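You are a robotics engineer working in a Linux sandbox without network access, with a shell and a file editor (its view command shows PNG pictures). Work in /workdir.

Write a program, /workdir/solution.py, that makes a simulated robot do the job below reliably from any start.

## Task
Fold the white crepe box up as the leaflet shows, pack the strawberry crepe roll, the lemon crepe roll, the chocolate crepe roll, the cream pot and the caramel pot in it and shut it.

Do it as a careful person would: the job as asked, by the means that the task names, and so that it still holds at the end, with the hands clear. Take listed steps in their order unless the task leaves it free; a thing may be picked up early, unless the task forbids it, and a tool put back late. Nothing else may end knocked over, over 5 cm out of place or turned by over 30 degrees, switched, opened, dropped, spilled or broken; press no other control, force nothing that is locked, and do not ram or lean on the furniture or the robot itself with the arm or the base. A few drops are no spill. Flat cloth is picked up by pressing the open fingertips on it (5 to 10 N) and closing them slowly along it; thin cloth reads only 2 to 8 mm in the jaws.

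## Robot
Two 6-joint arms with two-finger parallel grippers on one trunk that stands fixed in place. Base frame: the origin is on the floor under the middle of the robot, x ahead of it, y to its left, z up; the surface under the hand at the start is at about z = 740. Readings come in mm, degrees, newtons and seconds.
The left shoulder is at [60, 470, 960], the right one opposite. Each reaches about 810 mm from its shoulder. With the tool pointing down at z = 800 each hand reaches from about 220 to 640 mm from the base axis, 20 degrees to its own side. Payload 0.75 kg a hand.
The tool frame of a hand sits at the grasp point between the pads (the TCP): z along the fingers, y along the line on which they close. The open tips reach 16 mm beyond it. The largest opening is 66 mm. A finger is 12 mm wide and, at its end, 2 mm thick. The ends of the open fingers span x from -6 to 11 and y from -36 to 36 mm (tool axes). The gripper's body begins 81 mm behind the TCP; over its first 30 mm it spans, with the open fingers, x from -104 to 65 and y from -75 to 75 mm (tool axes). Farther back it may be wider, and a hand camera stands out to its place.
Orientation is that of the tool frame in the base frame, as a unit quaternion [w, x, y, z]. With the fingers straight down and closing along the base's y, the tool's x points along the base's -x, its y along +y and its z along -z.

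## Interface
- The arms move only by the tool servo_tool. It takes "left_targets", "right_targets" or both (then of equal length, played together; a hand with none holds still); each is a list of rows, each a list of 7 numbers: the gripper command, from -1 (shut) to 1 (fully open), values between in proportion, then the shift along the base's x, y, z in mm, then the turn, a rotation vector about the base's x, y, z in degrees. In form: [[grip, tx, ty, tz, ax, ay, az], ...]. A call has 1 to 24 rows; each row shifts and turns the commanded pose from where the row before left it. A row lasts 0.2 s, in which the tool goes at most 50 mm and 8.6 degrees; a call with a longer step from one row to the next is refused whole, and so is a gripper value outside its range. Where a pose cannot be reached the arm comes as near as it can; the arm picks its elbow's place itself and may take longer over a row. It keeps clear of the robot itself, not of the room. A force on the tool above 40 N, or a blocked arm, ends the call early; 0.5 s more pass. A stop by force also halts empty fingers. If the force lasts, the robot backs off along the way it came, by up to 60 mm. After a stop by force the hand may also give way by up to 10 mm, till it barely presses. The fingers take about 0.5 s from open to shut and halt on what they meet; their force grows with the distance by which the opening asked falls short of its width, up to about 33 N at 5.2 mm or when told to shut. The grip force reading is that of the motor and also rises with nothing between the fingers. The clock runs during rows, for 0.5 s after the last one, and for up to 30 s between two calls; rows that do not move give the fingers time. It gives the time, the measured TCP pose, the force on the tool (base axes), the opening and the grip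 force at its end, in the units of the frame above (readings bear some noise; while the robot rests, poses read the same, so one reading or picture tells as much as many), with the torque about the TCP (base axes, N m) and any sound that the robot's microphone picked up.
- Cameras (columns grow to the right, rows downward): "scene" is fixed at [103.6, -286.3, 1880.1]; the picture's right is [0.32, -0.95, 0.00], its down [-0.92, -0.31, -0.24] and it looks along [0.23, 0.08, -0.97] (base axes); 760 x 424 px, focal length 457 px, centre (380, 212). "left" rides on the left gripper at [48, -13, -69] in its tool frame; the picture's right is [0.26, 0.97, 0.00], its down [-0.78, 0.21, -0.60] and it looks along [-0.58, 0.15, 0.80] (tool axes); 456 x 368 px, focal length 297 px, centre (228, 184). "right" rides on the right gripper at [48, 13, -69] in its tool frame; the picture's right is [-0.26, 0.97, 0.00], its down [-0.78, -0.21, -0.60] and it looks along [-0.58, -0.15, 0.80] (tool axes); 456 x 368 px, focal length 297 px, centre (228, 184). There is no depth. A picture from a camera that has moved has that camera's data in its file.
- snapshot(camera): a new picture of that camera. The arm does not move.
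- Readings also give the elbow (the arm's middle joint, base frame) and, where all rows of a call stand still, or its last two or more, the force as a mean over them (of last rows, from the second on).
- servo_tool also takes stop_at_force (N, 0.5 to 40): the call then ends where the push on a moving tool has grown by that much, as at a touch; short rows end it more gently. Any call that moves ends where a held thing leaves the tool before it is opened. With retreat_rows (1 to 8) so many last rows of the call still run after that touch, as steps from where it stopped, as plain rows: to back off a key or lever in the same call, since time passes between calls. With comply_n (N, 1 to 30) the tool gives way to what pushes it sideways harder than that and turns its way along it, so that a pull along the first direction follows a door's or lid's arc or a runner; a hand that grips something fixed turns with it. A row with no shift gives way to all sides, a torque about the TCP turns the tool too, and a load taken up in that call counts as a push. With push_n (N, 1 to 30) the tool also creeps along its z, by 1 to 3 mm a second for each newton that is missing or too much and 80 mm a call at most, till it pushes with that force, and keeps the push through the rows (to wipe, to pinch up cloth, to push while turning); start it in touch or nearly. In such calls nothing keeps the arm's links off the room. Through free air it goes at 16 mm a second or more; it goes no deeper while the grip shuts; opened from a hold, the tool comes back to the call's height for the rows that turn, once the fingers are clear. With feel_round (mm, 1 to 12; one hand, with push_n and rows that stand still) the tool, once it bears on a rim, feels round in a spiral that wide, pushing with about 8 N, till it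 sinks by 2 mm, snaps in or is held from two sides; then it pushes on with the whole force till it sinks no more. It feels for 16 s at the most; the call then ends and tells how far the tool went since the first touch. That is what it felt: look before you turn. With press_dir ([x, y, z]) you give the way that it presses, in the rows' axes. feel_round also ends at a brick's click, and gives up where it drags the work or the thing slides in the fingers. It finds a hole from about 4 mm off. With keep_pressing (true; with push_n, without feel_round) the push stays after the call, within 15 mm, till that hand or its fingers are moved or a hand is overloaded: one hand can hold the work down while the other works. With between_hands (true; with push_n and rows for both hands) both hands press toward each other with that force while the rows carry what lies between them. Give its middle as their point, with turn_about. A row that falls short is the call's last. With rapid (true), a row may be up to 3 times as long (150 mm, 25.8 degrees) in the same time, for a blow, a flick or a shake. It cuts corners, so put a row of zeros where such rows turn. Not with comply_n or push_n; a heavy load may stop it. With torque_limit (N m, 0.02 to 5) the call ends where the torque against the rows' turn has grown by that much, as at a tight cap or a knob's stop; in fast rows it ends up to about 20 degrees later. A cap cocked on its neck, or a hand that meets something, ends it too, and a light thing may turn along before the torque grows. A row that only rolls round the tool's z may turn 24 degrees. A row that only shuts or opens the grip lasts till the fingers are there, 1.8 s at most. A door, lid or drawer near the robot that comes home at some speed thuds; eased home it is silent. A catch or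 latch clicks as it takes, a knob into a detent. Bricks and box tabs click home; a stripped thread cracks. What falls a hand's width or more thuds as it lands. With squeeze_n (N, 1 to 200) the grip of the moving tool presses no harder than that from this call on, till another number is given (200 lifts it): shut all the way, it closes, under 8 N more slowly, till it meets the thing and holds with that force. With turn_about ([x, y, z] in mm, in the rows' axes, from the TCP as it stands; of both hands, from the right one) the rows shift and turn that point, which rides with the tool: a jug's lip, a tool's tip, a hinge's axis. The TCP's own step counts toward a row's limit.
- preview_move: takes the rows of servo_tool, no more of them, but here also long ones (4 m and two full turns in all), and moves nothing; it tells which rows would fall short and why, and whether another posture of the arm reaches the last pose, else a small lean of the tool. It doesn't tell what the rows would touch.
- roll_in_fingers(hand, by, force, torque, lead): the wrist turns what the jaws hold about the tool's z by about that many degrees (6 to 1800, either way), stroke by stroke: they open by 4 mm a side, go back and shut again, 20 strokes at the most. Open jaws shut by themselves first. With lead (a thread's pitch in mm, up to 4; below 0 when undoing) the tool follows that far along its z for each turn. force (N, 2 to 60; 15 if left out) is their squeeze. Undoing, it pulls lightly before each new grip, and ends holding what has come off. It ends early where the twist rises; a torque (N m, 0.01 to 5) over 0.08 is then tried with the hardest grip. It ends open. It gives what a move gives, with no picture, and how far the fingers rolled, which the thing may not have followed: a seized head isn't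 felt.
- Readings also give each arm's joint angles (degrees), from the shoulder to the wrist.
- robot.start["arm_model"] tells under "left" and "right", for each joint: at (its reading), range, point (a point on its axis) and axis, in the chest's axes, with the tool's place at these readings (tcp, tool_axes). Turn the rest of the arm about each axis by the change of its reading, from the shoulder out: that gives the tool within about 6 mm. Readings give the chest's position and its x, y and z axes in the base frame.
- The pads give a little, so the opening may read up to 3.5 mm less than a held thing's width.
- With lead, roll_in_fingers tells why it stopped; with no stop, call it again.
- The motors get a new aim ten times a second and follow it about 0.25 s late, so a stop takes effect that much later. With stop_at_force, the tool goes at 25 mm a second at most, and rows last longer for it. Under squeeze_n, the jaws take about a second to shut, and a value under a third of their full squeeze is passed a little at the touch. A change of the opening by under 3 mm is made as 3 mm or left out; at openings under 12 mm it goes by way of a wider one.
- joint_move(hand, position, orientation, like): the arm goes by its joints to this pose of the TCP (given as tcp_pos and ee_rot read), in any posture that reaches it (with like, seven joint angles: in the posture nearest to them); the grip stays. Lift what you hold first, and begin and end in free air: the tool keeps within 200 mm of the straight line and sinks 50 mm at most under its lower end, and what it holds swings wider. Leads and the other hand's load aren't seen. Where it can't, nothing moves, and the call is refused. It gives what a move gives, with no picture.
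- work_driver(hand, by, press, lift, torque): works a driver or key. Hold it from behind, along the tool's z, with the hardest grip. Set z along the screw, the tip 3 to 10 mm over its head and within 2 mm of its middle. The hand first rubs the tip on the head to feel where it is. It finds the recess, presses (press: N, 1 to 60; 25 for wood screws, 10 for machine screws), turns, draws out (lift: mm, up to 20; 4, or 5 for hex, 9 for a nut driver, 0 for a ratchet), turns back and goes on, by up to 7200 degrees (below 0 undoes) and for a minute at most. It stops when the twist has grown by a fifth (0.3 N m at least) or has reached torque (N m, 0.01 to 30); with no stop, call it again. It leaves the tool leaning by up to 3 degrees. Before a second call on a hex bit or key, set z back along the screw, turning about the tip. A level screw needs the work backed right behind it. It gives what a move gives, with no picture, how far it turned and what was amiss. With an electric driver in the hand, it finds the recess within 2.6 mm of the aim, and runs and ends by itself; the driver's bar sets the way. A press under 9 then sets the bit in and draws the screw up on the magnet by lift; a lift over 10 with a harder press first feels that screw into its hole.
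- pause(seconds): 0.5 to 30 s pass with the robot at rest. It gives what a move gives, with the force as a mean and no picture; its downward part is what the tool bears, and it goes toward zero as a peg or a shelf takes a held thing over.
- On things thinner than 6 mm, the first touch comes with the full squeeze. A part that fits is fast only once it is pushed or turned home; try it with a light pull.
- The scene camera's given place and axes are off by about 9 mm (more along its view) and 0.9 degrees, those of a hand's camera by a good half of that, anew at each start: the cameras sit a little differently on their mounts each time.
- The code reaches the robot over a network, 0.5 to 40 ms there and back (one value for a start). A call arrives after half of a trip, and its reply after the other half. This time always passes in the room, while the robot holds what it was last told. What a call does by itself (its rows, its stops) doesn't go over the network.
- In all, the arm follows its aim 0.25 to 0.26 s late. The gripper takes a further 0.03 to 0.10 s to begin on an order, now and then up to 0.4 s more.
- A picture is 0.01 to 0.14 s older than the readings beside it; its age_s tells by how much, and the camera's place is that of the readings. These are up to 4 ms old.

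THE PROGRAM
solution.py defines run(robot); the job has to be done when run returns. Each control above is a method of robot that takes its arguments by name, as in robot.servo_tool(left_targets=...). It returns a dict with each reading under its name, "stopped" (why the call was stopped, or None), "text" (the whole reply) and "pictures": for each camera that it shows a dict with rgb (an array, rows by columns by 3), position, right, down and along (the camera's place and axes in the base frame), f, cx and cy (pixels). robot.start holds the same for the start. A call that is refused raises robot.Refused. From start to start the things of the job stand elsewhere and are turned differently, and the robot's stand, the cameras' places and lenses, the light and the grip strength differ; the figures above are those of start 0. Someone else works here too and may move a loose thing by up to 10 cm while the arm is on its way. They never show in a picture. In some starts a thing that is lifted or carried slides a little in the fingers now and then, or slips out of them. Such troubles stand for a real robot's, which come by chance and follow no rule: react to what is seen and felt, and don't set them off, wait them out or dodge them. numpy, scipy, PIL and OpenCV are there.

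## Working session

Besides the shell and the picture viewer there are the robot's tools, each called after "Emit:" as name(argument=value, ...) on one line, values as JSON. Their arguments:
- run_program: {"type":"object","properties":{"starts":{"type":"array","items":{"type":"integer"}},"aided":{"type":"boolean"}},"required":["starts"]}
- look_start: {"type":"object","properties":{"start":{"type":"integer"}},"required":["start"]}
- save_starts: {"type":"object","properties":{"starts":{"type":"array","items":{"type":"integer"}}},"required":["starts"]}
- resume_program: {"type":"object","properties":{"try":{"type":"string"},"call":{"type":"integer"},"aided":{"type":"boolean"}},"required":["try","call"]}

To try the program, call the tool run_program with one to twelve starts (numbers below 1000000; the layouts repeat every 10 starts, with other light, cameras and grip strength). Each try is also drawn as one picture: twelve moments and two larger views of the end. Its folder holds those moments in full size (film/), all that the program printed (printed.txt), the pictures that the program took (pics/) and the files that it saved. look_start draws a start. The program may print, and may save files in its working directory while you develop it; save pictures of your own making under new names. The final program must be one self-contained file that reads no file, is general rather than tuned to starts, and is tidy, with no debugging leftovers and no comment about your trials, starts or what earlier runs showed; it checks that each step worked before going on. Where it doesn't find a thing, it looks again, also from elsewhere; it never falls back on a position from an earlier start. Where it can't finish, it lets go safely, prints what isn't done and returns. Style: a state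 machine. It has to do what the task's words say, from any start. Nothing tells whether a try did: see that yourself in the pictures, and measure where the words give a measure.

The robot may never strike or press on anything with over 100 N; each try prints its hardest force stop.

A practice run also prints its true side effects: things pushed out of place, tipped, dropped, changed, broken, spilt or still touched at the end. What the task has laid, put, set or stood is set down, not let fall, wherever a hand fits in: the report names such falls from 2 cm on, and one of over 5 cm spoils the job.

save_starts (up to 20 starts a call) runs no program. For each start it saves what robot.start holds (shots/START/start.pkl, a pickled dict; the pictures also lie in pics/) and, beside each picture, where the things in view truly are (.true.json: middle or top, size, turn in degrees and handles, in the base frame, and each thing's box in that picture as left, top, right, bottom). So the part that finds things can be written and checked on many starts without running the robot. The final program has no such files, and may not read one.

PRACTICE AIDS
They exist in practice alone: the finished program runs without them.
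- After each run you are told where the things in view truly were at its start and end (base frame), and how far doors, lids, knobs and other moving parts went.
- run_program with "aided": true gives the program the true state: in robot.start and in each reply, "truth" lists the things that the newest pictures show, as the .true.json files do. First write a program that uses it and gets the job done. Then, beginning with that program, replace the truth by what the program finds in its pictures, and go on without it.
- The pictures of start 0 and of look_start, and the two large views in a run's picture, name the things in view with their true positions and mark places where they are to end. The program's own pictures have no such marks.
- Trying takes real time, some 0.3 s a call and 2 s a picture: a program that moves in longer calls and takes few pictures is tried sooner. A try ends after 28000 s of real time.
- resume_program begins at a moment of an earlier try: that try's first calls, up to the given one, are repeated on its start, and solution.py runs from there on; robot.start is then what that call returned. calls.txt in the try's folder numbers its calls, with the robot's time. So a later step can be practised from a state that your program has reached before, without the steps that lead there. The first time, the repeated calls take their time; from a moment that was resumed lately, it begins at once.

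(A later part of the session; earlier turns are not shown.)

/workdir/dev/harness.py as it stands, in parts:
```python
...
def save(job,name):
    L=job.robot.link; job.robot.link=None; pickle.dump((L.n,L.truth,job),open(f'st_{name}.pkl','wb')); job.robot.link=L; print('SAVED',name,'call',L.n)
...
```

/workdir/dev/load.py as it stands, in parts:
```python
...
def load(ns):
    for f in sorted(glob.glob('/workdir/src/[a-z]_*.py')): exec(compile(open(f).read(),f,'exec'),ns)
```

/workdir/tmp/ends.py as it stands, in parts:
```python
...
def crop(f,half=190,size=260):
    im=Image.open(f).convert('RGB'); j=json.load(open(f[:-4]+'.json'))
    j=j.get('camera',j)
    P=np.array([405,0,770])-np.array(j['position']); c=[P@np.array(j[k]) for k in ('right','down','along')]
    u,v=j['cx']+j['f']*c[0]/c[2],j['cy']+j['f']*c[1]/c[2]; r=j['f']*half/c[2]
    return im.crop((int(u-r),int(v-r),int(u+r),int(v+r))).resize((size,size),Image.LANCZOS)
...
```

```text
truly, at the start (base frame, mm): white crepe box middle [487.0, -20.0, 741.0], turned -178.0 degrees; strawberry crepe roll middle [384.0, 328.0, 750.0], turned -49.0 degrees; white crepe box inside top [487.0, -22.0, 743.0], turned -178.0 degrees; lemon crepe roll middle [609.0, 349.0, 750.0], turned -95.0 degrees; chocolate crepe roll middle [735.0, -402.0, 750.0], turned 110.0 degrees; cream pot middle [339.0, -415.0, 750.0], turned -160.0 degrees; caramel pot middle [585.0, -493.0, 750.0], turned 176.0 degrees; white crepe box lid middle [496.0, -281.0, 741.0], turned to 0.0 degrees (shut 90.0, open 0.0); white crepe box right lid wing middle [378.0, -289.0, 741.0], turned to 0.0 degrees (shut 90.0, open 0.0); white crepe box lid flap middle [500.0, -405.0, 741.0], turned to 0.0 degrees (shut 90.0, open 0.0); white crepe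 box left lid wing middle [614.0, -281.0, 741.0], turned to 0.0 degrees (shut 90.0, open 0.0); white crepe box back wall middle [491.0, -153.0, 741.0], turned to -0.0 degrees (shut 90.0, open 0.0); white crepe box right back ear middle [363.0, -157.0, 741.0], turned to 0.0 degrees (shut 90.0, open 0.0); white crepe box right front ear middle [354.0, 108.0, 741.0], turned to -0.0 degrees (shut 90.0, open 0.0); white crepe box left back ear middle [619.0, -148.0, 741.0], turned to 0.0 degrees (shut 90.0, open 0.0); white crepe box right side middle [358.0, -25.0, 741.0], turned to 0.0 degrees (shut 90.0, open 0.0)
truly, at the end (base frame, mm): white crepe box middle [405.0, -4.0, 741.0], turned 179.0 degrees; white crepe box right back ear middle [331.0, -106.0, 768.0], turned to 90.3 degrees (shut 90.0, open 0.0); white crepe box wall top middle [406.0, 100.0, 795.0], turned to 85.2 degrees (shut 90.0, open 0.0); white crepe box right lid wing middle [308.0, -6.0, 771.0], turned to 90.4 degrees (shut 90.0, open 0.0); white crepe box right side middle [303.0, -3.0, 768.0], turned to 89.5 degrees (shut 90.0, open 0.0); white crepe box back wall middle [403.0, -111.0, 768.0], turned to 88.2 degrees (shut 90.0, open 0.0); white crepe box front wall middle [406.0, 103.0, 768.0], turned to 89.5 degrees (shut 90.0, open 0.0); white crepe box inner wall middle [406.0, 96.0, 769.0], turned to 94.0 degrees (shut 90.0, open 0.0); white crepe box lid flap middle [406.0, 91.0, 767.0], turned to 86.7 degrees (shut 90.0, open 0.0); white crepe box lid middle [405.0, -11.0, 792.0], turned to 93.2 degrees (shut 90.0, open 0.0)
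truly, parts that move: white crepe box lid turns from 90 (shut) to 0 (open) degrees: 0 at the start, -0.1 to 93.2 on the way, 93.2 at the end; white crepe box right lid wing turns from 90 (shut) to 0 (open) degrees: 0 at the start, 0 to 167 on the way, 90.4 at the end; white crepe box lid flap turns from 90 (shut) to 0 (open) degrees: 0 at the start, 0 to 123.9 on the way, 86.7 at the end; white crepe box left lid wing turns from 90 (shut) to 0 (open) degrees: 0 at the start, 0 to 170.4 on the way, 95.5 at the end; white crepe box back wall turns from 90 (shut) to 0 (open) degrees: -0 at the start, -1.1 to 90.5 on the way, 88.2 at the end; white crepe box right back ear turns from 90 (shut) to 0 (open) degrees: 0 at the start, -1.1 to 157.3 on the way, 90.3 at the end; white crepe box right front ear turns from 90 (shut) to 0 (open) degrees: -0 at the start, -6.8 to 154.7 on the way, 90.9 at the end; white crepe box left back ear turns from 90 (shut) to 0 (open) degrees: 0 at the start, -1 to 158.7 on the way, 90.3 at the end
The box is folded, packed and shut.

start 412: the program ran to its end; ended at 1307 s after 885 calls; force stops 0; side effects: none; picture: runs/127_start412/film.png
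truly, at the start (base frame, mm): white crepe box middle [447.0, -49.0, 741.0], turned 2.0 degrees; strawberry crepe roll middle [435.0, 433.0, 750.0], turned -143.0 degrees; white crepe box inside top [447.0, -47.0, 743.0], turned 2.0 degrees; lemon crepe roll middle [591.0, 417.0, 750.0], turned -131.0 degrees; chocolate crepe roll middle [347.0, -393.0, 750.0], turned -29.0 degrees; cream pot middle [344.0, -538.0, 750.0], turned 166.0 degrees; caramel pot middle [474.0, -521.0, 750.0], turned -147.0 degrees; white crepe box left front ear middle [325.0, -186.0, 741.0], turned to -0.0 degrees (shut 90.0, open 0.0); white crepe box left back ear middle [314.0, 79.0, 741.0], turned to 0.0 degrees (shut 90.0, open 0.0); white crepe box wall top middle [454.0, -212.0, 741.0], turned to -0.0 degrees (shut 90.0, open 0.0); white crepe box front wall middle [453.0, -182.0, 741.0], turned to -0.0 degrees (shut 90.0, open 0.0); white crepe box inner wall middle [455.0, -241.0, 741.0], turned to 0.0 degrees (shut 90.0, open 0.0); white crepe box back wall middle [442.0, 85.0, 741.0], turned to -0.0 degrees (shut 90.0, open 0.0); white crepe box left side middle [319.0, -54.0, 741.0], turned to 0.0 degrees (shut 90.0, open 0.0); white crepe box left lid wing middle [319.0, 212.0, 741.0], turned to 0.0 degrees (shut 90.0, open 0.0); white crepe box lid middle [437.0, 213.0, 741.0], turned to 0.0 degrees (shut 90.0, open 0.0)
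truly, at the end (base frame, mm): white crepe box middle [408.0, 7.0, 741.0], turned 0.0 degrees; strawberry crepe roll middle [454.0, 37.0, 753.0], turned 90.0 degrees; lemon crepe roll middle [401.0, 33.0, 753.0], turned 90.0 degrees; chocolate crepe roll middle [351.0, 28.0, 753.0], turned 89.0 degrees; cream pot middle [435.0, -58.0, 753.0], turned -84.0 degrees; caramel pot middle [369.0, -64.0, 753.0], turned -57.0 degrees; white crepe box left back ear middle [336.0, 111.0, 768.0], turned to 90.4 degrees (shut 90.0, open 0.0); white crepe box left front ear middle [334.0, -96.0, 768.0], turned to 89.6 degrees (shut 90.0, open 0.0); white crepe box left side middle [306.0, 8.0, 768.0], turned to 89.4 degrees (shut 90.0, open 0.0); white crepe box left lid wing middle [312.0, 11.0, 771.0], turned to 94.9 degrees (shut 90.0, open 0.0); white crepe box wall top middle [407.0, -96.0, 795.0], turned to 85.0 degrees (shut 90.0, open 0.0); white crepe box back wall middle [408.0, 115.0, 768.0], turned to 88.3 degrees (shut 90.0, open 0.0)
truly, parts that move: white crepe box left front ear turns from 90 (shut) to 0 (open) degrees: -0 at the start, -7 to 157.7 on the way, 89.6 at the end; white crepe box left back ear turns from 90 (shut) to 0 (open) degrees: 0 at the start, -1 to 156 on the way, 90.4 at the end; white crepe box wall top turns from 90 (shut) to 0 (open) degrees: -0 at the start, -0.4 to 87.1 on the way, 85 at the end; white crepe box front wall turns from 90 (shut) to 0 (open) degrees: -0 at the start, -0.2 to 90.5 on the way, 89.5 at the end; white crepe box inner wall turns from 90 (shut) to 0 (open) degrees: 0 at the start, 0 to 128 on the way, 94.2 at the end; white crepe box back wall turns from 90 (shut) to 0 (open) degrees: -0 at the start, -2.4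 to 90.5 on the way, 88.3 at the end; white crepe box left side turns from 90 (shut) to 0 (open) degrees: 0 at the start, 0 to 139.3 on the way, 89.4 at the end; white crepe box left lid wing turns from 90 (shut) to 0 (open) degrees: 0 at the start, 0 to 168.2 on the way, 94.9 at the end
The box is folded, packed and shut.

start 413: the program ran to its end; ended at 1695 s after 1078 calls; force stops 3, the hardest at 43 N; side effects: none; picture: runs/127_start413/film.png
truly, at the start (base frame, mm): white crepe box middle [446.0, 94.0, 741.0], turned -174.0 degrees; strawberry crepe roll middle [510.0, 460.0, 750.0], turned 2.0 degrees; white crepe box inside top [446.0, 93.0, 743.0], turned -174.0 degrees; lemon crepe roll middle [376.0, 347.0, 750.0], turned 18.0 degrees; chocolate crepe roll middle [641.0, -338.0, 750.0], turned 161.0 degrees; cream pot middle [482.0, -394.0, 750.0], turned 10.0 degrees; caramel pot middle [545.0, -498.0, 750.0], turned -169.0 degrees; white crepe box right side middle [319.0, 81.0, 741.0], turned to 0.0 degrees (shut 90.0, open 0.0); white crepe box right front ear middle [305.0, 213.0, 741.0], turned to -0.0 degrees (shut 90.0, open 0.0); white crepe box right back ear middle [332.0, -51.0, 741.0], turned to 0.0 degrees (shut 90.0, open 0.0); white crepe box front wall middle [433.0, 227.0, 741.0], turned to -0.0 degrees (shut 90.0, open 0.0); white crepe box right lid wing middle [356.0, -181.0, 741.0], turned to 0.0 degrees (shut 90.0, open 0.0); white crepe box back wall middle [460.0, -38.0, 741.0], turned to -0.0 degrees (shut 90.0, open 0.0); white crepe box wall top middle [430.0, 257.0, 741.0], turned to -0.0 degrees (shut 90.0, open 0.0); white crepe box inner wall middle [427.0, 286.0, 741.0], turned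 to 0.0 degrees (shut 90.0, open 0.0); white crepe box lid middle [473.0, -166.0, 741.0], turned to 0.0 degrees (shut 90.0, open 0.0)
truly, at the end (base frame, mm): white crepe box middle [422.0, 125.0, 741.0], turned 174.0 degrees; strawberry crepe roll middle [475.0, 145.0, 753.0], turned -97.0 degrees; white crepe box inside top [422.0, 123.0, 743.0], turned 174.0 degrees; lemon crepe roll middle [419.0, 147.0, 753.0], turned -97.0 degrees; chocolate crepe roll middle [370.0, 148.0, 753.0], turned -97.0 degrees; cream pot middle [442.0, 51.0, 753.0], turned 65.0 degrees; caramel pot middle [386.0, 66.0, 753.0], turned -138.0 degrees; white crepe box right lid wing middle [317.0, 36.0, 860.0], turned to 96.3 degrees (shut 90.0, open 0.0); white crepe box right side middle [320.0, 135.0, 768.0], turned to 88.9 degrees (shut 90.0, open 0.0); white crepe box lid flap middle [415.0, 60.0, 959.0], turned to 71.5 degrees (shut 90.0, open 0.0); white crepe box wall top middle [433.0, 228.0, 795.0], turned to 84.3 degrees (shut 90.0, open 0.0); white crepe box right back ear middle [339.0, 37.0, 769.0], turned to 103.5 degrees (shut 90.0, open 0.0); white crepe box inner wall middle [432.0, 224.0, 769.0], turned to 94.9 degrees (shut 90.0, open 0.0); white crepe box front wall middle [433.0, 231.0, 768.0], turned to 89.5 degrees (shut 90.0, open 0.0); white crepe box lid middle [409.0, 5.0, 864.0], turned to 79.7 degrees (shut 90.0, open 0.0)
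truly, parts that move: white crepe box right side turns from 90 (shut) to 0 (open) degrees: 0 at the start, 0 to 135.6 on the way, 88.9 at the end; white crepe box right front ear turns from 90 (shut) to 0 (open) degrees: -0 at the start, -1.8 to 155.8 on the way, 89.6 at the end; white crepe box right back ear turns from 90 (shut) to 0 (open) degrees: 0 at the start, -1.3 to 172 on the way, 103.5 at the end; white crepe box front wall turns from 90 (shut) to 0 (open) degrees: -0 at the start, -0.2 to 90.6 on the way, 89.5 at the end; white crepe box right lid wing turns from 90 (shut) to 0 (open) degrees: 0 at the start, 0 to 168.7 on the way, 96.3 at the end; white crepe box back wall turns from 90 (shut) to 0 (open) degrees: -0 at the start, -1 to 55 on the way, 29.7 at the end; white crepe box wall top turns from 90 (shut) to 0 (open) degrees: -0 at the start, -0.6 to 87.4 on the way, 84.3 at the end; white crepe box inner wall turns from 90 (shut) to 0 (open) degrees: 0 at the start, 0 to 130.9 on the way, 94.9 at the end
Setback in front_wall: stopped in row 7 (left hand): the force on the tool passed its limit at 40 N (the readings are from after the stop); the commanded pose is now the measured one
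Setback in lid_over: the lid has not stayed shut
Setback in lid_over: the lid has not stayed shut
Setback in lid_over: the lid has not stayed shut
Setback in lid_over: the lid has not stayed shut
Setback in lid_over: the lid has not stayed shut
Setback in lid_over: stopped in row 5 (right hand): the force on the tool passed its limit at 43 N (the readings are from after the stop); the commanded pose is now the measured one
Setback in lid_over: the lid has not stayed shut
Not done: shut the lid and tuck its flap in.

start 414: the program ran to its end; ended at 1204 s after 823 calls; force stops 0; side effects: none; picture: runs/127_start414/film.png
truly, at the start (base frame, mm): white crepe box middle [465.0, 59.0, 741.0], turned -175.0 degrees; strawberry crepe roll middle [405.0, 438.0, 750.0], turned 113.0 degrees; white crepe box inside top [465.0, 57.0, 743.0], turned -175.0 degrees; lemon crepe roll middle [694.0, 336.0, 750.0], turned -178.0 degrees; chocolate crepe roll middle [404.0, -426.0, 750.0], turned -164.0 degrees; cream pot middle [303.0, -165.0, 750.0], turned -116.0 degrees; caramel pot middle [668.0, -334.0, 750.0], turned -6.0 degrees; white crepe box right front ear middle [325.0, 178.0, 741.0], turned to -0.0 degrees (shut 90.0, open 0.0); white crepe box right side middle [337.0, 47.0, 741.0], turned to 0.0 degrees (shut 90.0, open 0.0); white crepe box right lid wing middle [372.0, -216.0, 741.0], turned to 0.0 degrees (shut 90.0, open 0.0); white crepe box right back ear middle [350.0, -85.0, 741.0], turned to 0.0 degrees (shut 90.0, open 0.0); white crepe box front wall middle [452.0, 191.0, 741.0], turned to -0.0 degrees (shut 90.0, open 0.0); white crepe box wall top middle [449.0, 221.0, 741.0], turned to -0.0 degrees (shut 90.0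, open 0.0); white crepe box inner wall middle [447.0, 250.0, 741.0], turned to 0.0 degrees (shut 90.0, open 0.0); white crepe box lid middle [490.0, -201.0, 741.0], turned to 0.0 degrees (shut 90.0, open 0.0); white crepe box back wall middle [477.0, -74.0, 741.0], turned to -0.0 degrees (shut 90.0, open 0.0)
truly, at the end (base frame, mm): white crepe box middle [405.0, 11.0, 741.0], turned -179.0 degrees; white crepe box right back ear middle [335.0, -94.0, 768.0], turned to 90.1 degrees (shut 90.0, open 0.0); white crepe box wall top middle [403.0, 115.0, 795.0], turned to 86.2 degrees (shut 90.0, open 0.0); white crepe box right side middle [303.0, 9.0, 768.0], turned to 89.4 degrees (shut 90.0, open 0.0); white crepe box right lid wing middle [309.0, 5.0, 772.0], turned to 92.6 degrees (shut 90.0, open 0.0); white crepe box front wall middle [403.0, 118.0, 768.0], turned to 89.5 degrees (shut 90.0, open 0.0); white crepe box inner wall middle [403.0, 111.0, 769.0], turned to 93.0 degrees (shut 90.0, open 0.0); white crepe box lid flap middle [403.0, 106.0, 769.0], turned to 87.1 degrees (shut 90.0, open 0.0); white crepe box back wall middle [407.0, -96.0, 768.0], turned to 88.0 degrees (shut 90.0, open 0.0); white crepe box lid middle [405.0, 4.0, 793.0], turned to 92.8 degrees (shut 90.0, open 0.0)
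truly, parts that move: white crepe box right front ear turns from 90 (shut) to 0 (open) degrees: -0 at the start, -13.7 to 157.8 on the way, 90.9 at the end; white crepe box right side turns from 90 (shut) to 0 (open) degrees: 0 at the start, 0 to 142.5 on the way, 89.4 at the end; white crepe box right lid wing turns from 90 (shut) to 0 (open) degrees: 0 at the start, 0 to 168.6 on the way, 92.6 at the end; white crepe box right back ear turns from 90 (shut) to 0 (open) degrees: 0 at the start, -0.9 to 154.1 on the way, 90.1 at the end; white crepe box front wall turns from 90 (shut) to 0 (open) degrees: -0 at the start, -0.2 to 90.6 on the way, 89.5 at the end; white crepe box wall top turns from 90 (shut) to 0 (open) degrees: -0 at the start, -0.6 to 88.4 on the way, 86.2 at the end; white crepe box inner wall turns from 90 (shut) to 0 (open) degrees: 0 at the start, 0 to 131.4 on the way, 93 at the end; white crepe box lid turns from 90 (shut) to 0 (open) degrees: 0 at the start, -0.2 to 92.8 on the way, 92.8 at the end
The box is folded, packed and shut.

start 415: the program ran to its end; ended at 277 s after 171 calls; force stops 0; side effects: none; picture: runs/127_start415/film.png
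truly, at the start (base frame, mm): white crepe box middle [403.0, 8.0, 741.0], turned 158.0 degrees; strawberry crepe roll middle [324.0, 419.0, 750.0], turned 125.0 degrees; white crepe box inside top [402.0, 6.0, 743.0], turned 158.0 degrees; lemon crepe roll middle [626.0, 372.0, 750.0], turned 5.0 degrees; chocolate crepe roll middle [392.0, -511.0, 750.0], turned 166.0 degrees; cream pot middle [566.0, -303.0, 750.0], turned -111.0 degrees; caramel pot middle [694.0, -282.0, 750.0], turned -39.0 degrees; white crepe box left lid wing middle [413.0, -282.0, 741.0], turned to 0.0 degrees (shut 90.0, open 0.0); white crepe box lid middle [305.0, -235.0, 741.0], turned to 0.0 degrees (shut 90.0, open 0.0); white crepe box left back ear middle [472.0, -163.0, 741.0], turned to 0.0 degrees (shut 90.0, open 0.0); white crepe box back wall middle [353.0, -116.0, 741.0], turned to -0.0 degrees (shut 90.0, open 0.0); white crepe box right side middle [284.0, 56.0, 741.0], turned to 0.0 degrees (shut 90.0, open 0.0); white crepe box lid flap middle [259.0, -349.0, 741.0], turned to 0.0 degrees (shut 90.0, open 0.0); white crepe box right front ear middle [333.0, 179.0, 741.0], turned to -0.0 degrees (shut 90.0, open 0.0); white crepe box front wall middle [452.0, 131.0, 741.0], turned to -0.0 degrees (shut 90.0, open 0.0); white crepe box right back ear middle [234.0, -67.0, 741.0], turned to 0.0 degrees (shut 90.0, open 0.0)
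truly, at the end (base frame, mm): white crepe box middle [403.0, 8.0, 741.0], turned 158.0 degrees; strawberry crepe roll middle [366.0, 516.0, 750.0], turned 179.0 degrees; white crepe box inside top [402.0, 6.0, 743.0], turned 158.0 degrees; lemon crepe roll middle [489.0, 515.0, 750.0], turned -66.0 degrees; chocolate crepe roll middle [392.0, -511.0, 750.0], turned 166.0 degrees; cream pot middle [297.0, -555.0, 750.0], turned -180.0 degrees; caramel pot middle [694.0, -282.0, 750.0], turned -39.0 degrees; white crepe box right lid wing middle [194.0, -194.0, 741.0], turned to 0.0 degrees (shut 90.0, open 0.0); white crepe box lid flap middle [259.0, -349.0, 741.0], turned to 0.0 degrees (shut 90.0, open 0.0); white crepe box lid middle [305.0, -235.0, 741.0], turned to 0.0 degrees (shut 90.0, open 0.0); white crepe box right back ear middle [234.0, -67.0, 741.0], turned to 0.0 degrees (shut 90.0, open 0.0); white crepe box back wall middle [353.0, -116.0, 741.0], turned to -0.0 degrees (shut 90.0, open 0.0); white crepe box left lid wing middle [413.0, -282.0, 741.0], turned to 0.0 degrees (shut 90.0, open 0.0); white crepe box right front ear middle [333.0, 179.0, 741.0], turned to -0.0 degrees (shut 90.0, open 0.0); white crepe box left back ear middle [472.0, -163.0, 741.0], turned to 0.0 degrees (shut 90.0, open 0.0); white crepe box right side middle [284.0, 56.0, 741.0], turned to 0.0 degrees (shut 90.0, open 0.0)
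truly, parts that move: white crepe box left lid wing turns from 90 (shut) to 0 (open) degrees: 0 at the start, 0 to 0 on the way, 0 at the end; white crepe box lid turns from 90 (shut) to 0 (open) degrees: 0 at the start, 0 to 0 on the way, 0 at the end; white crepe box left back ear turns from 90 (shut) to 0 (open) degrees: 0 at the start, 0 to 0 on the way, 0 at the end; white crepe box back wall turns from 90 (shut) to 0 (open) degrees: -0 at the start, -0 to -0 on the way, -0 at the end; white crepe box right side turns from 90 (shut) to 0 (open) degrees: 0 at the start, 0 to 0 on the way, 0 at the end; white crepe box lid flap turns from 90 (shut) to 0 (open) degrees: 0 at the start, 0 to 0 on the way, 0 at the end; white crepe box right front ear turns from 90 (shut) to 0 (open) degrees: -0 at the start, -0 to -0 on the way, -0 at the end; white crepe box front wall turns from 90 (shut) to 0 (open) degrees: -0 at the start, -0 to -0 on the way, -0 at the end
Setback in far_side: the left arm does not reach [ 307. -225.  848.]
Setback in far_side: the left arm does not reach [ 307. -225.  848.]
Setback in far_side: the left arm does not reach [ 307. -225.  848.]
Setback in far_side: the left arm does not reach [ 307. -225.  848.]
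Setback in far_side: the left arm does not reach [ 307. -225.  848.]
Setback in far_side: the left arm does not reach [ 307. -225.  848.]
Setback in far_side: the left arm does not reach [ 307. -225.  848.]
Not done: raise the far side wall; raise the near side wall; crease the inner wall; turn the four ears in; raise the front wall and latch the inner wall over the ears; fold the lid's wings and flap; pack the three rolls and the two pots; raise the lid; shut the lid and tuck its flap in.

start 416: the program ran to its end; ended at 1200 s after 810 calls; force stops 2, the hardest at 40 N; side effects: none; picture: runs/127_start416/film.png
truly, at the start (base frame, mm): white crepe box middle [437.0, 29.0, 741.0], turned 175.0 degrees; strawberry crepe roll middle [337.0, 269.0, 750.0], turned 62.0 degrees; white crepe box inside top [437.0, 28.0, 743.0], turned 175.0 degrees; lemon crepe roll middle [552.0, 361.0, 750.0], turned 165.0 degrees; chocolate crepe roll middle [591.0, -384.0, 750.0], turned -9.0 degrees; cream pot middle [582.0, -525.0, 750.0], turned -39.0 degrees; caramel pot middle [444.0, -480.0, 750.0], turned -56.0 degrees; white crepe box right side middle [310.0, 41.0, 741.0], turned to 0.0 degrees (shut 90.0, open 0.0); white crepe box right front ear middle [322.0, 173.0, 741.0], turned to -0.0 degrees (shut 90.0, open 0.0); white crepe box front wall middle [449.0, 162.0, 741.0], turned to -0.0 degrees (shut 90.0, open 0.0); white crepe box right lid wing middle [296.0, -224.0, 741.0], turned to 0.0 degrees (shut 90.0, open 0.0); white crepe box lid middle [414.0, -231.0, 741.0], turned to 0.0 degrees (shut 90.0, open 0.0); white crepe box wall top middle [452.0, 192.0, 741.0], turned to -0.0 degrees (shut 90.0, open 0.0); white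 crepe box right back ear middle [298.0, -91.0, 741.0], turned to 0.0 degrees (shut 90.0, open 0.0); white crepe box inner wall middle [455.0, 221.0, 741.0], turned to 0.0 degrees (shut 90.0, open 0.0); white crepe box lid flap middle [403.0, -354.0, 741.0], turned to 0.0 degrees (shut 90.0, open 0.0)
truly, at the end (base frame, mm): white crepe box right back ear middle [332.0, -109.0, 768.0], turned to 90.4 degrees (shut 90.0, open 0.0); white crepe box wall top middle [404.0, 97.0, 795.0], turned to 86.1 degrees (shut 90.0, open 0.0); white crepe box right lid wing middle [308.0, -9.0, 771.0], turned to 93.4 degrees (shut 90.0, open 0.0); white crepe box right side middle [302.0, -6.0, 768.0], turned to 89.4 degrees (shut 90.0, open 0.0); white crepe box back wall middle [404.0, -114.0, 768.0], turned to 88.3 degrees (shut 90.0, open 0.0); white crepe box front wall middle [404.0, 101.0, 768.0], turned to 89.5 degrees (shut 90.0, open 0.0); white crepe box inner wall middle [404.0, 93.0, 769.0], turned to 93.1 degrees (shut 90.0, open 0.0); white crepe box lid flap middle [404.0, 89.0, 769.0], turned to 87.2 degrees (shut 90.0, open 0.0); white crepe box lid middle [404.0, -13.0, 793.0], turned to 92.7 degrees (shut 90.0, open 0.0)
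truly, parts that move: white crepe box right side turns from 90 (shut) to 0 (open) degrees: 0 at the start, 0 to 136.1 on the way, 89.4 at the end; white crepe box right front ear turns from 90 (shut) to 0 (open) degrees: -0 at the start, -2.3 to 156.8 on the way, 90.9 at the end; white crepe box front wall turns from 90 (shut) to 0 (open) degrees: -0 at the start, -0.2 to 90.6 on the way, 89.5 at the end; white crepe box right lid wing turns from 90 (shut) to 0 (open) degrees: 0 at the start, 0 to 167.7 on the way, 93.4 at the end; white crepe box lid turns from 90 (shut) to 0 (open) degrees: 0 at the start, -0.1 to 92.7 on the way, 92.7 at the end; white crepe box wall top turns from 90 (shut) to 0 (open) degrees: -0 at the start, -0.7 to 88.2 on the way, 86.1 at the end; white crepe box right back ear turns from 90 (shut) to 0 (open) degrees: 0 at the start, -2.4 to 158 on the way, 90.4 at the end; white crepe box inner wall turns from 90 (shut) to 0 (open) degrees: 0 at the start, 0 to 131.4 on the way, 93.1 at the end
Setback in make_room: what the fingers held has left them
The box is folded, packed and shut.

start 417: the program ran to its end; ended at 1459 s after 952 calls; force stops 0; side effects: none; picture: runs/127_start417/film.png
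truly, at the start (base frame, mm): white crepe box middle [382.0, 119.0, 741.0], turned -178.0 degrees; strawberry crepe roll middle [368.0, 434.0, 750.0], turned 124.0 degrees; white crepe box inside top [382.0, 118.0, 743.0], turned -178.0 degrees; lemon crepe roll middle [658.0, 469.0, 750.0], turned 116.0 degrees; chocolate crepe roll middle [541.0, -427.0, 750.0], turned -160.0 degrees; cream pot middle [376.0, -387.0, 750.0], turned -77.0 degrees; caramel pot middle [307.0, -403.0, 750.0], turned -171.0 degrees; white crepe box lid middle [392.0, -142.0, 741.0], turned to 0.0 degrees (shut 90.0, open 0.0); white crepe box lid flap middle [397.0, -265.0, 741.0], turned to 0.0 degrees (shut 90.0, open 0.0); white crepe box front wall middle [377.0, 253.0, 741.0], turned to -0.0 degrees (shut 90.0, open 0.0); white crepe box right lid wing middle [274.0, -150.0, 741.0], turned to 0.0 degrees (shut 90.0, open 0.0); white crepe box wall top middle [376.0, 282.0, 741.0], turned to -0.0 degrees (shut 90.0, open 0.0); white crepe box left lid wing middle [510.0, -141.0, 741.0], turned to 0.0 degrees (shut 90.0, open 0.0); white crepe box right side middle [254.0, 114.0, 741.0], turned to 0.0 degrees (shut 90.0, open 0.0); white crepe box inner wall middle [375.0, 312.0, 741.0], turned to 0.0 degrees (shut 90.0, open 0.0); white crepe box left side middle [510.0, 124.0, 741.0], turned to 0.0 degrees (shut 90.0, open 0.0)
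truly, at the end (base frame, mm): white crepe box middle [404.0, 5.0, 741.0], turned -180.0 degrees; white crepe box right back ear middle [331.0, -98.0, 768.0], turned to 90.0 degrees (shut 90.0, open 0.0); white crepe box back wall middle [404.0, -102.0, 768.0], turned to 88.0 degrees (shut 90.0, open 0.0); white crepe box wall top middle [403.0, 109.0, 795.0], turned to 84.8 degrees (shut 90.0, open 0.0); white crepe box right lid wing middle [306.0, 1.0, 771.0], turned to 88.6 degrees (shut 90.0, open 0.0); white crepe box right side middle [302.0, 5.0, 768.0], turned to 89.4 degrees (shut 90.0, open 0.0); white crepe box front wall middle [403.0, 112.0, 768.0], turned to 89.5 degrees (shut 90.0, open 0.0); white crepe box inner wall middle [403.0, 105.0, 769.0], turned to 94.4 degrees (shut 90.0, open 0.0); white crepe box lid flap middle [403.0, 101.0, 768.0], turned to 86.6 degrees (shut 90.0, open 0.0); white crepe box lid middle [404.0, -2.0, 792.0], turned to 93.2 degrees (shut 90.0, open 0.0)
truly, parts that move: white crepe box lid turns from 90 (shut) to 0 (open) degrees: 0 at the start, -1.2 to 93.2 on the way, 93.2 at the end; white crepe box lid flap turns from 90 (shut) to 0 (open) degrees: 0 at the start, 0 to 119 on the way, 86.6 at the end; white crepe box front wall turns from 90 (shut) to 0 (open) degrees: -0 at the start, -0.2 to 90.6 on the way, 89.5 at the end; white crepe box right lid wing turns from 90 (shut) to 0 (open) degrees: 0 at the start, 0 to 166.7 on the way, 88.6 at the end; white crepe box wall top turns from 90 (shut) to 0 (open) degrees: -0 at the start, -0.4 to 86.8 on the way, 84.8 at the end; white crepe box left lid wing turns from 90 (shut) to 0 (open) degrees: 0 at the start, 0 to 165.9 on the way, 95 at the end; white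 crepe box right side turns from 90 (shut) to 0 (open) degrees: 0 at the start, 0 to 137.7 on the way, 89.4 at the end; white crepe box inner wall turns from 90 (shut) to 0 (open) degrees: 0 at the start, 0 to 125.9 on the way, 94.4 at the end
Setback in packing: what the fingers held has left them
Setback in packing: what the fingers held has left them
Setback in packing: what the fingers held has left them
Setback in packing: what the fingers held has left them
Setback in packing: what the fingers held has left them
The box is folded, packed and shut.

start 418: the program ran to its end; ended at 1179 s after 813 calls; force stops 1, the hardest at 40 N; side effects: none; picture: runs/127_start418/film.png
truly, at the start (base frame, mm): white crepe box middle [338.0, 122.0, 741.0], turned 162.0 degrees; strawberry crepe roll middle [322.0, 466.0, 750.0], turned -99.0 degrees; white crepe box inside top [338.0, 120.0, 743.0], turned 162.0 degrees; lemon crepe roll middle [511.0, 485.0, 750.0], turned 174.0 degrees; chocolate crepe roll middle [416.0, -287.0, 750.0], turned -11.0 degrees; cream pot middle [601.0, -288.0, 750.0], turned 13.0 degrees; caramel pot middle [353.0, -364.0, 750.0], turned -43.0 degrees; white crepe box lid middle [257.0, -126.0, 741.0], turned to 0.0 degrees (shut 90.0, open 0.0); white crepe box back wall middle [297.0, -5.0, 741.0], turned to -0.0 degrees (shut 90.0, open 0.0); white crepe box right side middle [217.0, 162.0, 741.0], turned to 0.0 degrees (shut 90.0, open 0.0); white crepe box front wall middle [380.0, 249.0, 741.0], turned to -0.0 degrees (shut 90.0, open 0.0); white crepe box left lid wing middle [368.0, -167.0, 741.0], turned to 0.0 degrees (shut 90.0, open 0.0); white crepe box right lid wing middle [144.0,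 -93.0, 741.0], turned to 0.0 degrees (shut 90.0, open 0.0); white crepe box wall top middle [389.0, 277.0, 741.0], turned to -0.0 degrees (shut 90.0, open 0.0); white crepe box left back ear middle [419.0, -44.0, 741.0], turned to 0.0 degrees (shut 90.0, open 0.0); white crepe box right front ear middle [258.0, 288.0, 741.0], turned to -0.0 degrees (shut 90.0, open 0.0)
truly, at the end (base frame, mm): white crepe box right back ear middle [331.0, -98.0, 768.0], turned to 90.8 degrees (shut 90.0, open 0.0); white crepe box wall top middle [405.0, 107.0, 795.0], turned to 84.3 degrees (shut 90.0, open 0.0); white crepe box right side middle [303.0, 5.0, 768.0], turned to 89.5 degrees (shut 90.0, open 0.0); white crepe box right lid wing middle [309.0, 1.0, 770.0], turned to 96.0 degrees (shut 90.0, open 0.0); white crepe box back wall middle [403.0, -104.0, 768.0], turned to 88.6 degrees (shut 90.0, open 0.0); white crepe box front wall middle [405.0, 111.0, 768.0], turned to 89.5 degrees (shut 90.0, open 0.0); white crepe box inner wall middle [405.0, 103.0, 769.0], turned to 94.8 degrees (shut 90.0, open 0.0); white crepe box lid flap middle [405.0, 99.0, 766.0], turned to 86.7 degrees (shut 90.0, open 0.0); white crepe box lid middle [404.0, -3.0, 791.0], turned to 93.3 degrees (shut 90.0, open 0.0)
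truly, parts that move: white crepe box lid turns from 90 (shut) to 0 (open) degrees: 0 at the start, -0.2 to 93.3 on the way, 93.3 at the end; white crepe box back wall turns from 90 (shut) to 0 (open) degrees: -0 at the start, -0.5 to 90.5 on the way, 88.6 at the end; white crepe box right side turns from 90 (shut) to 0 (open) degrees: 0 at the start, 0 to 139.1 on the way, 89.5 at the end; white crepe box front wall turns from 90 (shut) to 0 (open) degrees: -0 at the start, -0.2 to 90.6 on the way, 89.5 at the end; white crepe box left lid wing turns from 90 (shut) to 0 (open) degrees: 0 at the start, 0 to 171.6 on the way, 97.2 at the end; white crepe box right lid wing turns from 90 (shut) to 0 (open) degrees: 0 at the start, 0 to 168.1 on the way, 96 at the end; white crepe box wall top turns from 90 (shut) to 0 (open) degrees: -0 at the start, -1 to 86.4 on the way, 84.3 at the end; white crepe box left back ear turns from 90 (shut) to 0 (open) degrees: 0 at the start, -1 to 158.4 on the way, 90.8 at the end
The box is folded, packed and shut.

start 419: the program ran to its end; ended at 1232 s after 833 calls; force stops 1, the hardest at 40 N; side effects: none; picture: runs/127_start419/film.png
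truly, at the start (base frame, mm): white crepe box middle [373.0, 83.0, 741.0], turned 152.0 degrees; strawberry crepe roll middle [439.0, 422.0, 750.0], turned -106.0 degrees; white crepe box inside top [372.0, 81.0, 743.0], turned 152.0 degrees; lemon crepe roll middle [619.0, 268.0, 750.0], turned 172.0 degrees; chocolate crepe roll middle [421.0, -328.0, 750.0], turned -69.0 degrees; cream pot middle [417.0, -511.0, 750.0], turned 27.0 degrees; caramel pot middle [573.0, -483.0, 750.0], turned -40.0 degrees; white crepe box left lid wing middle [355.0, -207.0, 741.0], turned to 0.0 degrees (shut 90.0, open 0.0); white crepe box left back ear middle [425.0, -94.0, 741.0], turned to 0.0 degrees (shut 90.0, open 0.0); white crepe box right side middle [259.0, 142.0, 741.0], turned to 0.0 degrees (shut 90.0, open 0.0); white crepe box lid middle [252.0, -149.0, 741.0], turned to 0.0 degrees (shut 90.0, open 0.0); white crepe box back wall middle [311.0, -35.0, 741.0], turned to -0.0 degrees (shut 90.0, open 0.0); white crepe box front wall middle [434.0, 201.0, 741.0], turned to -0.0 degrees (shut 90.0, open 0.0); white crepe box right front ear middle [320.0, 260.0, 741.0], turned to -0.0 degrees (shut 90.0, open 0.0); white crepe box right back ear middle [198.0, 25.0, 741.0], turned to 0.0 degrees (shut 90.0, open 0.0); white crepe box wall top middle [448.0, 228.0, 741.0], turned to -0.0 degrees (shut 90.0, open 0.0)
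truly, at the end (base frame, mm): white crepe box right back ear middle [327.0, -110.0, 768.0], turned to 89.9 degrees (shut 90.0, open 0.0); white crepe box wall top middle [399.0, 97.0, 795.0], turned to 86.5 degrees (shut 90.0, open 0.0); white crepe box front wall middle [399.0, 100.0, 768.0], turned to 89.5 degrees (shut 90.0, open 0.0); white crepe box inner wall middle [399.0, 93.0, 769.0], turned to 92.7 degrees (shut 90.0, open 0.0); white crepe box lid flap middle [399.0, 88.0, 768.0], turned to 86.7 degrees (shut 90.0, open 0.0); white crepe box right lid wing middle [304.0, -11.0, 771.0], turned to 94.1 degrees (shut 90.0, open 0.0); white crepe box right side middle [298.0, -7.0, 768.0], turned to 89.4 degrees (shut 90.0, open 0.0); white crepe box back wall middle [400.0, -115.0, 768.0], turned to 88.0 degrees (shut 90.0, open 0.0); white crepe box lid middle [400.0, -14.0, 792.0], turned to 93.2 degrees (shut 90.0, open 0.0)
truly, parts that move: white crepe box left lid wing turns from 90 (shut) to 0 (open) degrees: 0 at the start, 0 to 168.5 on the way, 96.5 at the end; white crepe box left back ear turns from 90 (shut) to 0 (open) degrees: 0 at the start, -2.6 to 158.1 on the way, 89.9 at the end; white crepe box right side turns from 90 (shut) to 0 (open) degrees: 0 at the start, 0 to 139.9 on the way, 89.4 at the end; white crepe box lid turns from 90 (shut) to 0 (open) degrees: 0 at the start, -0.1 to 93.2 on the way, 93.2 at the end; white crepe box back wall turns from 90 (shut) to 0 (open) degrees: -0 at the start, -1.1 to 90.5 on the way, 88 at the end; white crepe box front wall turns from 90 (shut) to 0 (open) degrees: -0 at the start, -0.2 to 90.7 on the way, 89.5 at the end; white crepe box right front ear turns from 90 (shut) to 0 (open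) degrees: -0 at the start, -8.1 to 157 on the way, 89.6 at the end; white crepe box right back ear turns from 90 (shut) to 0 (open) degrees: 0 at the start, -8.4 to 156.4 on the way, 89.9 at the end
Setback in make_room: what the fingers held has left them
The box is folded, packed and shut.
```

```bash
cd /workdir; wc -l tmp/mc3.txt; grep -v " ok " tmp/mc3.txt; pkill -f dev/mc.py; ls runs/127_start415/pics | grep png | head -8 | tr '\n' ' '; ls runs/127_start413/pics | grep png | tail -62 | tr '\n' ' '
```

```text
430 tmp/mc3.txt
000_left.png 000_right.png 000_scene.png 001_scene.png 003_scene.png 004_scene.png 005_scene.png 009_right.png 640_scene.png 641_right.png 643_scene.png 645_scene.png 646_left.png 657_scene.png 658_left.png 659_right.png 662_scene.png 663_right.png 673_scene.png 674_right.png 676_scene.png 679_left.png 682_left.png 694_left.png 697_scene.png 700_left.png 702_left.png 714_left.png 717_scene.png 720_right.png 722_right.png 734_right.png 737_scene.png 740_right.png 743_right.png 755_right.png 758_scene.png 761_right.png 764_right.png 776_right.png 779_scene.png 781_scene.png 782_left.png 789_scene.png 790_right.png 802_scene.png 832_scene.png 834_left.png 838_scene.png 840_left.png 843_scene.png 844_left.png 877_scene.png 879_left.png 883_scene.png 885_left.png 888_scene.png 889_left.png 921_scene.png 923_left.png 927_scene.png 929_left.png 932_scene.png 933_left.png 966_scene.png 968_left.png 972_scene.png 974_left.png 977_scene.png 978_left.png 
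```

View /workdir/runs/127_start413/film.png

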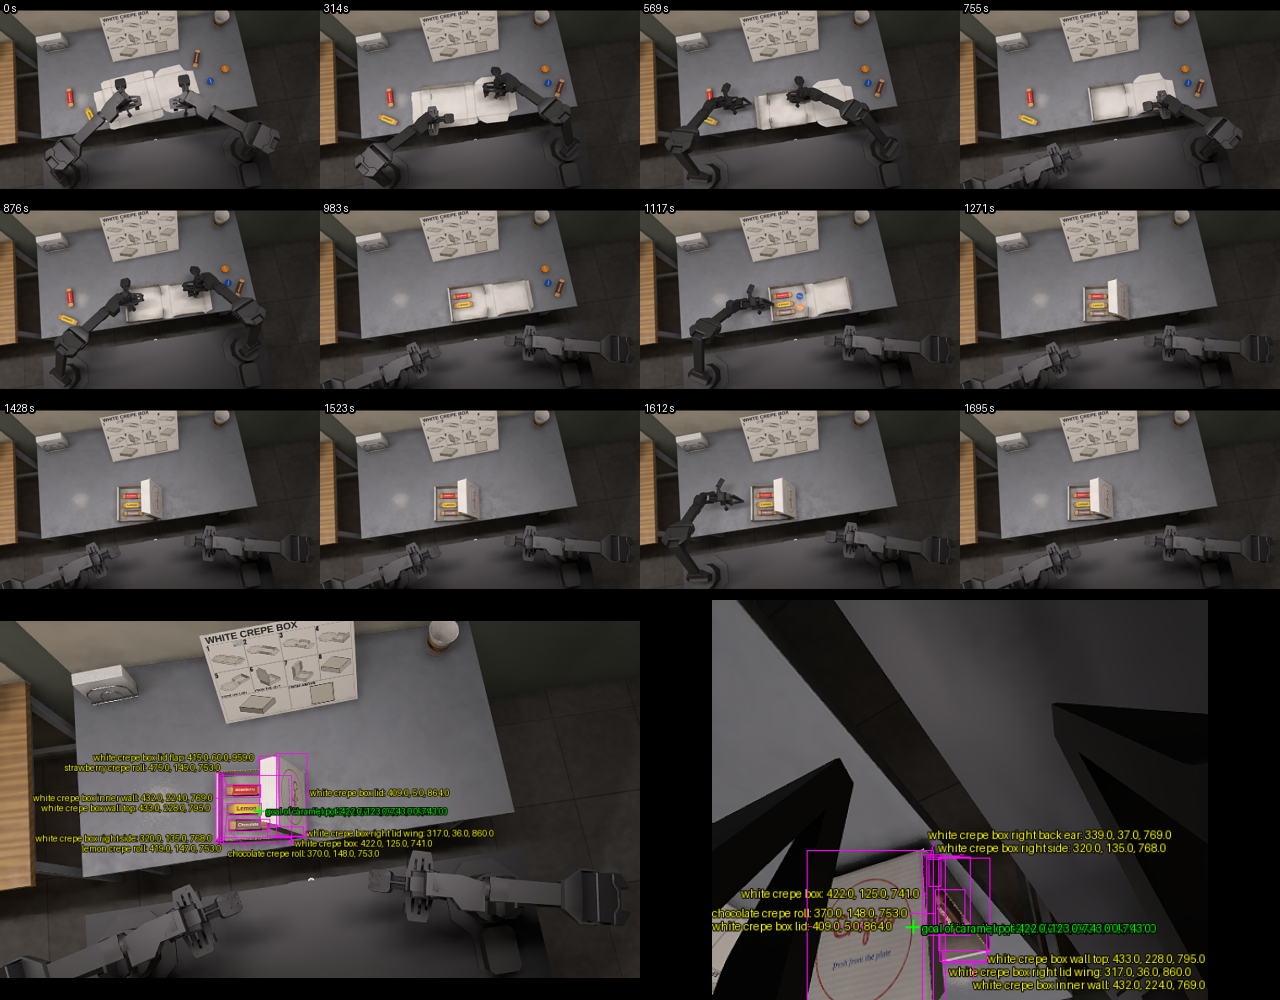

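```bash
cd /workdir && cat > tmp/crop.py <<'P'
import sys,glob,json,os
import numpy as np
from PIL import Image,ImageDraw
run=sys.argv[1]; cols=int(sys.argv[2]); tiles=[]
for n in sys.argv[3:]:
    f=glob.glob(f'/workdir/runs/{run}/pics/{int(n):03d}_*.png')[0]; im=Image.open(f).convert('RGB')
    if 'scene' in f:
        j=json.load(open(f[:-4]+'.json')); j=j.get('camera',j)
        P=np.array([405,-70,790])-np.array(j['position']); c=[P@np.array(j[k]) for k in ('right','down','along')]
        u,v=j['cx']+j['f']*c[0]/c[2],j['cy']+j['f']*c[1]/c[2]; r=j['f']*260/c[2]
        im=im.crop((int(u-r*1.24),int(v-r),int(u+r*1.24),int(v+r))).resize((456,368),Image.LANCZOS)
    ImageDraw.Draw(im).text((3,3),os.path.basename(f),fill=(255,255,0)); tiles.append(im)
o=Image.new('RGB',(456*cols,368*((len(tiles)+cols-1)//cols)))
for i,t in enumerate(tiles): o.paste(t,((i%cols)*456,(i//cols)*368))
o.save('/workdir/tmp/sh.png')
P
python3 tmp/crop.py 127_start413 4 781 782 789 790 802 832 834 840; sed -n '770,830p' runs/127_start413/calls.txt | awk '{printf "%s:%s:%s ", $1,$2,substr($4,1,2)}'
```

```text
770:1115.2:se 771:1117.3:se 772:1117.3:sn 773:1121.8:se 774:1124.7:se 775:1125.5:se 776:1126.2:se 777:1131.5:se 778:1133.0:se 779:1135.3:se 780:1137.6:se 781:1141.1:se 782:1142.2:se 783:1143.0:se 784:1143.7:se 785:1145.8:se 786:1148.8:se 787:1149.5:se 788:1150.2:se 789:1152.3:se 790:1153.2:se 791:1154.1:se 792:1156.3:se 793:1158.0:se 794:1160.1:se 795:1162.5:se 796:1164.5:se 797:1166.2:se 798:1167.5:se 799:1171.4:se 800:1176.9:pa 801:1176.9:sn 802:1180.5:se 803:1180.5:sn 804:1184.0:se 805:1186.5:se 806:1188.1:se 807:1188.1:sn 808:1191.6:se 809:1191.6:sn 810:1195.2:se 811:1199.5:se 812:1199.5:sn 813:1199.5:sn 814:1201.4:se 815:1202.1:se 816:1202.8:se 817:1204.9:se 818:1205.8:se 819:1209.5:se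 820:1212.5:se 821:1213.2:se 822:1213.9:se 823:1217.0:se 824:1219.4:se 825:1221.7:se 826:1225.2:se 827:1226.3:se 828:1227.0:se 829:1227.7:se 830:1229.8:se 
```

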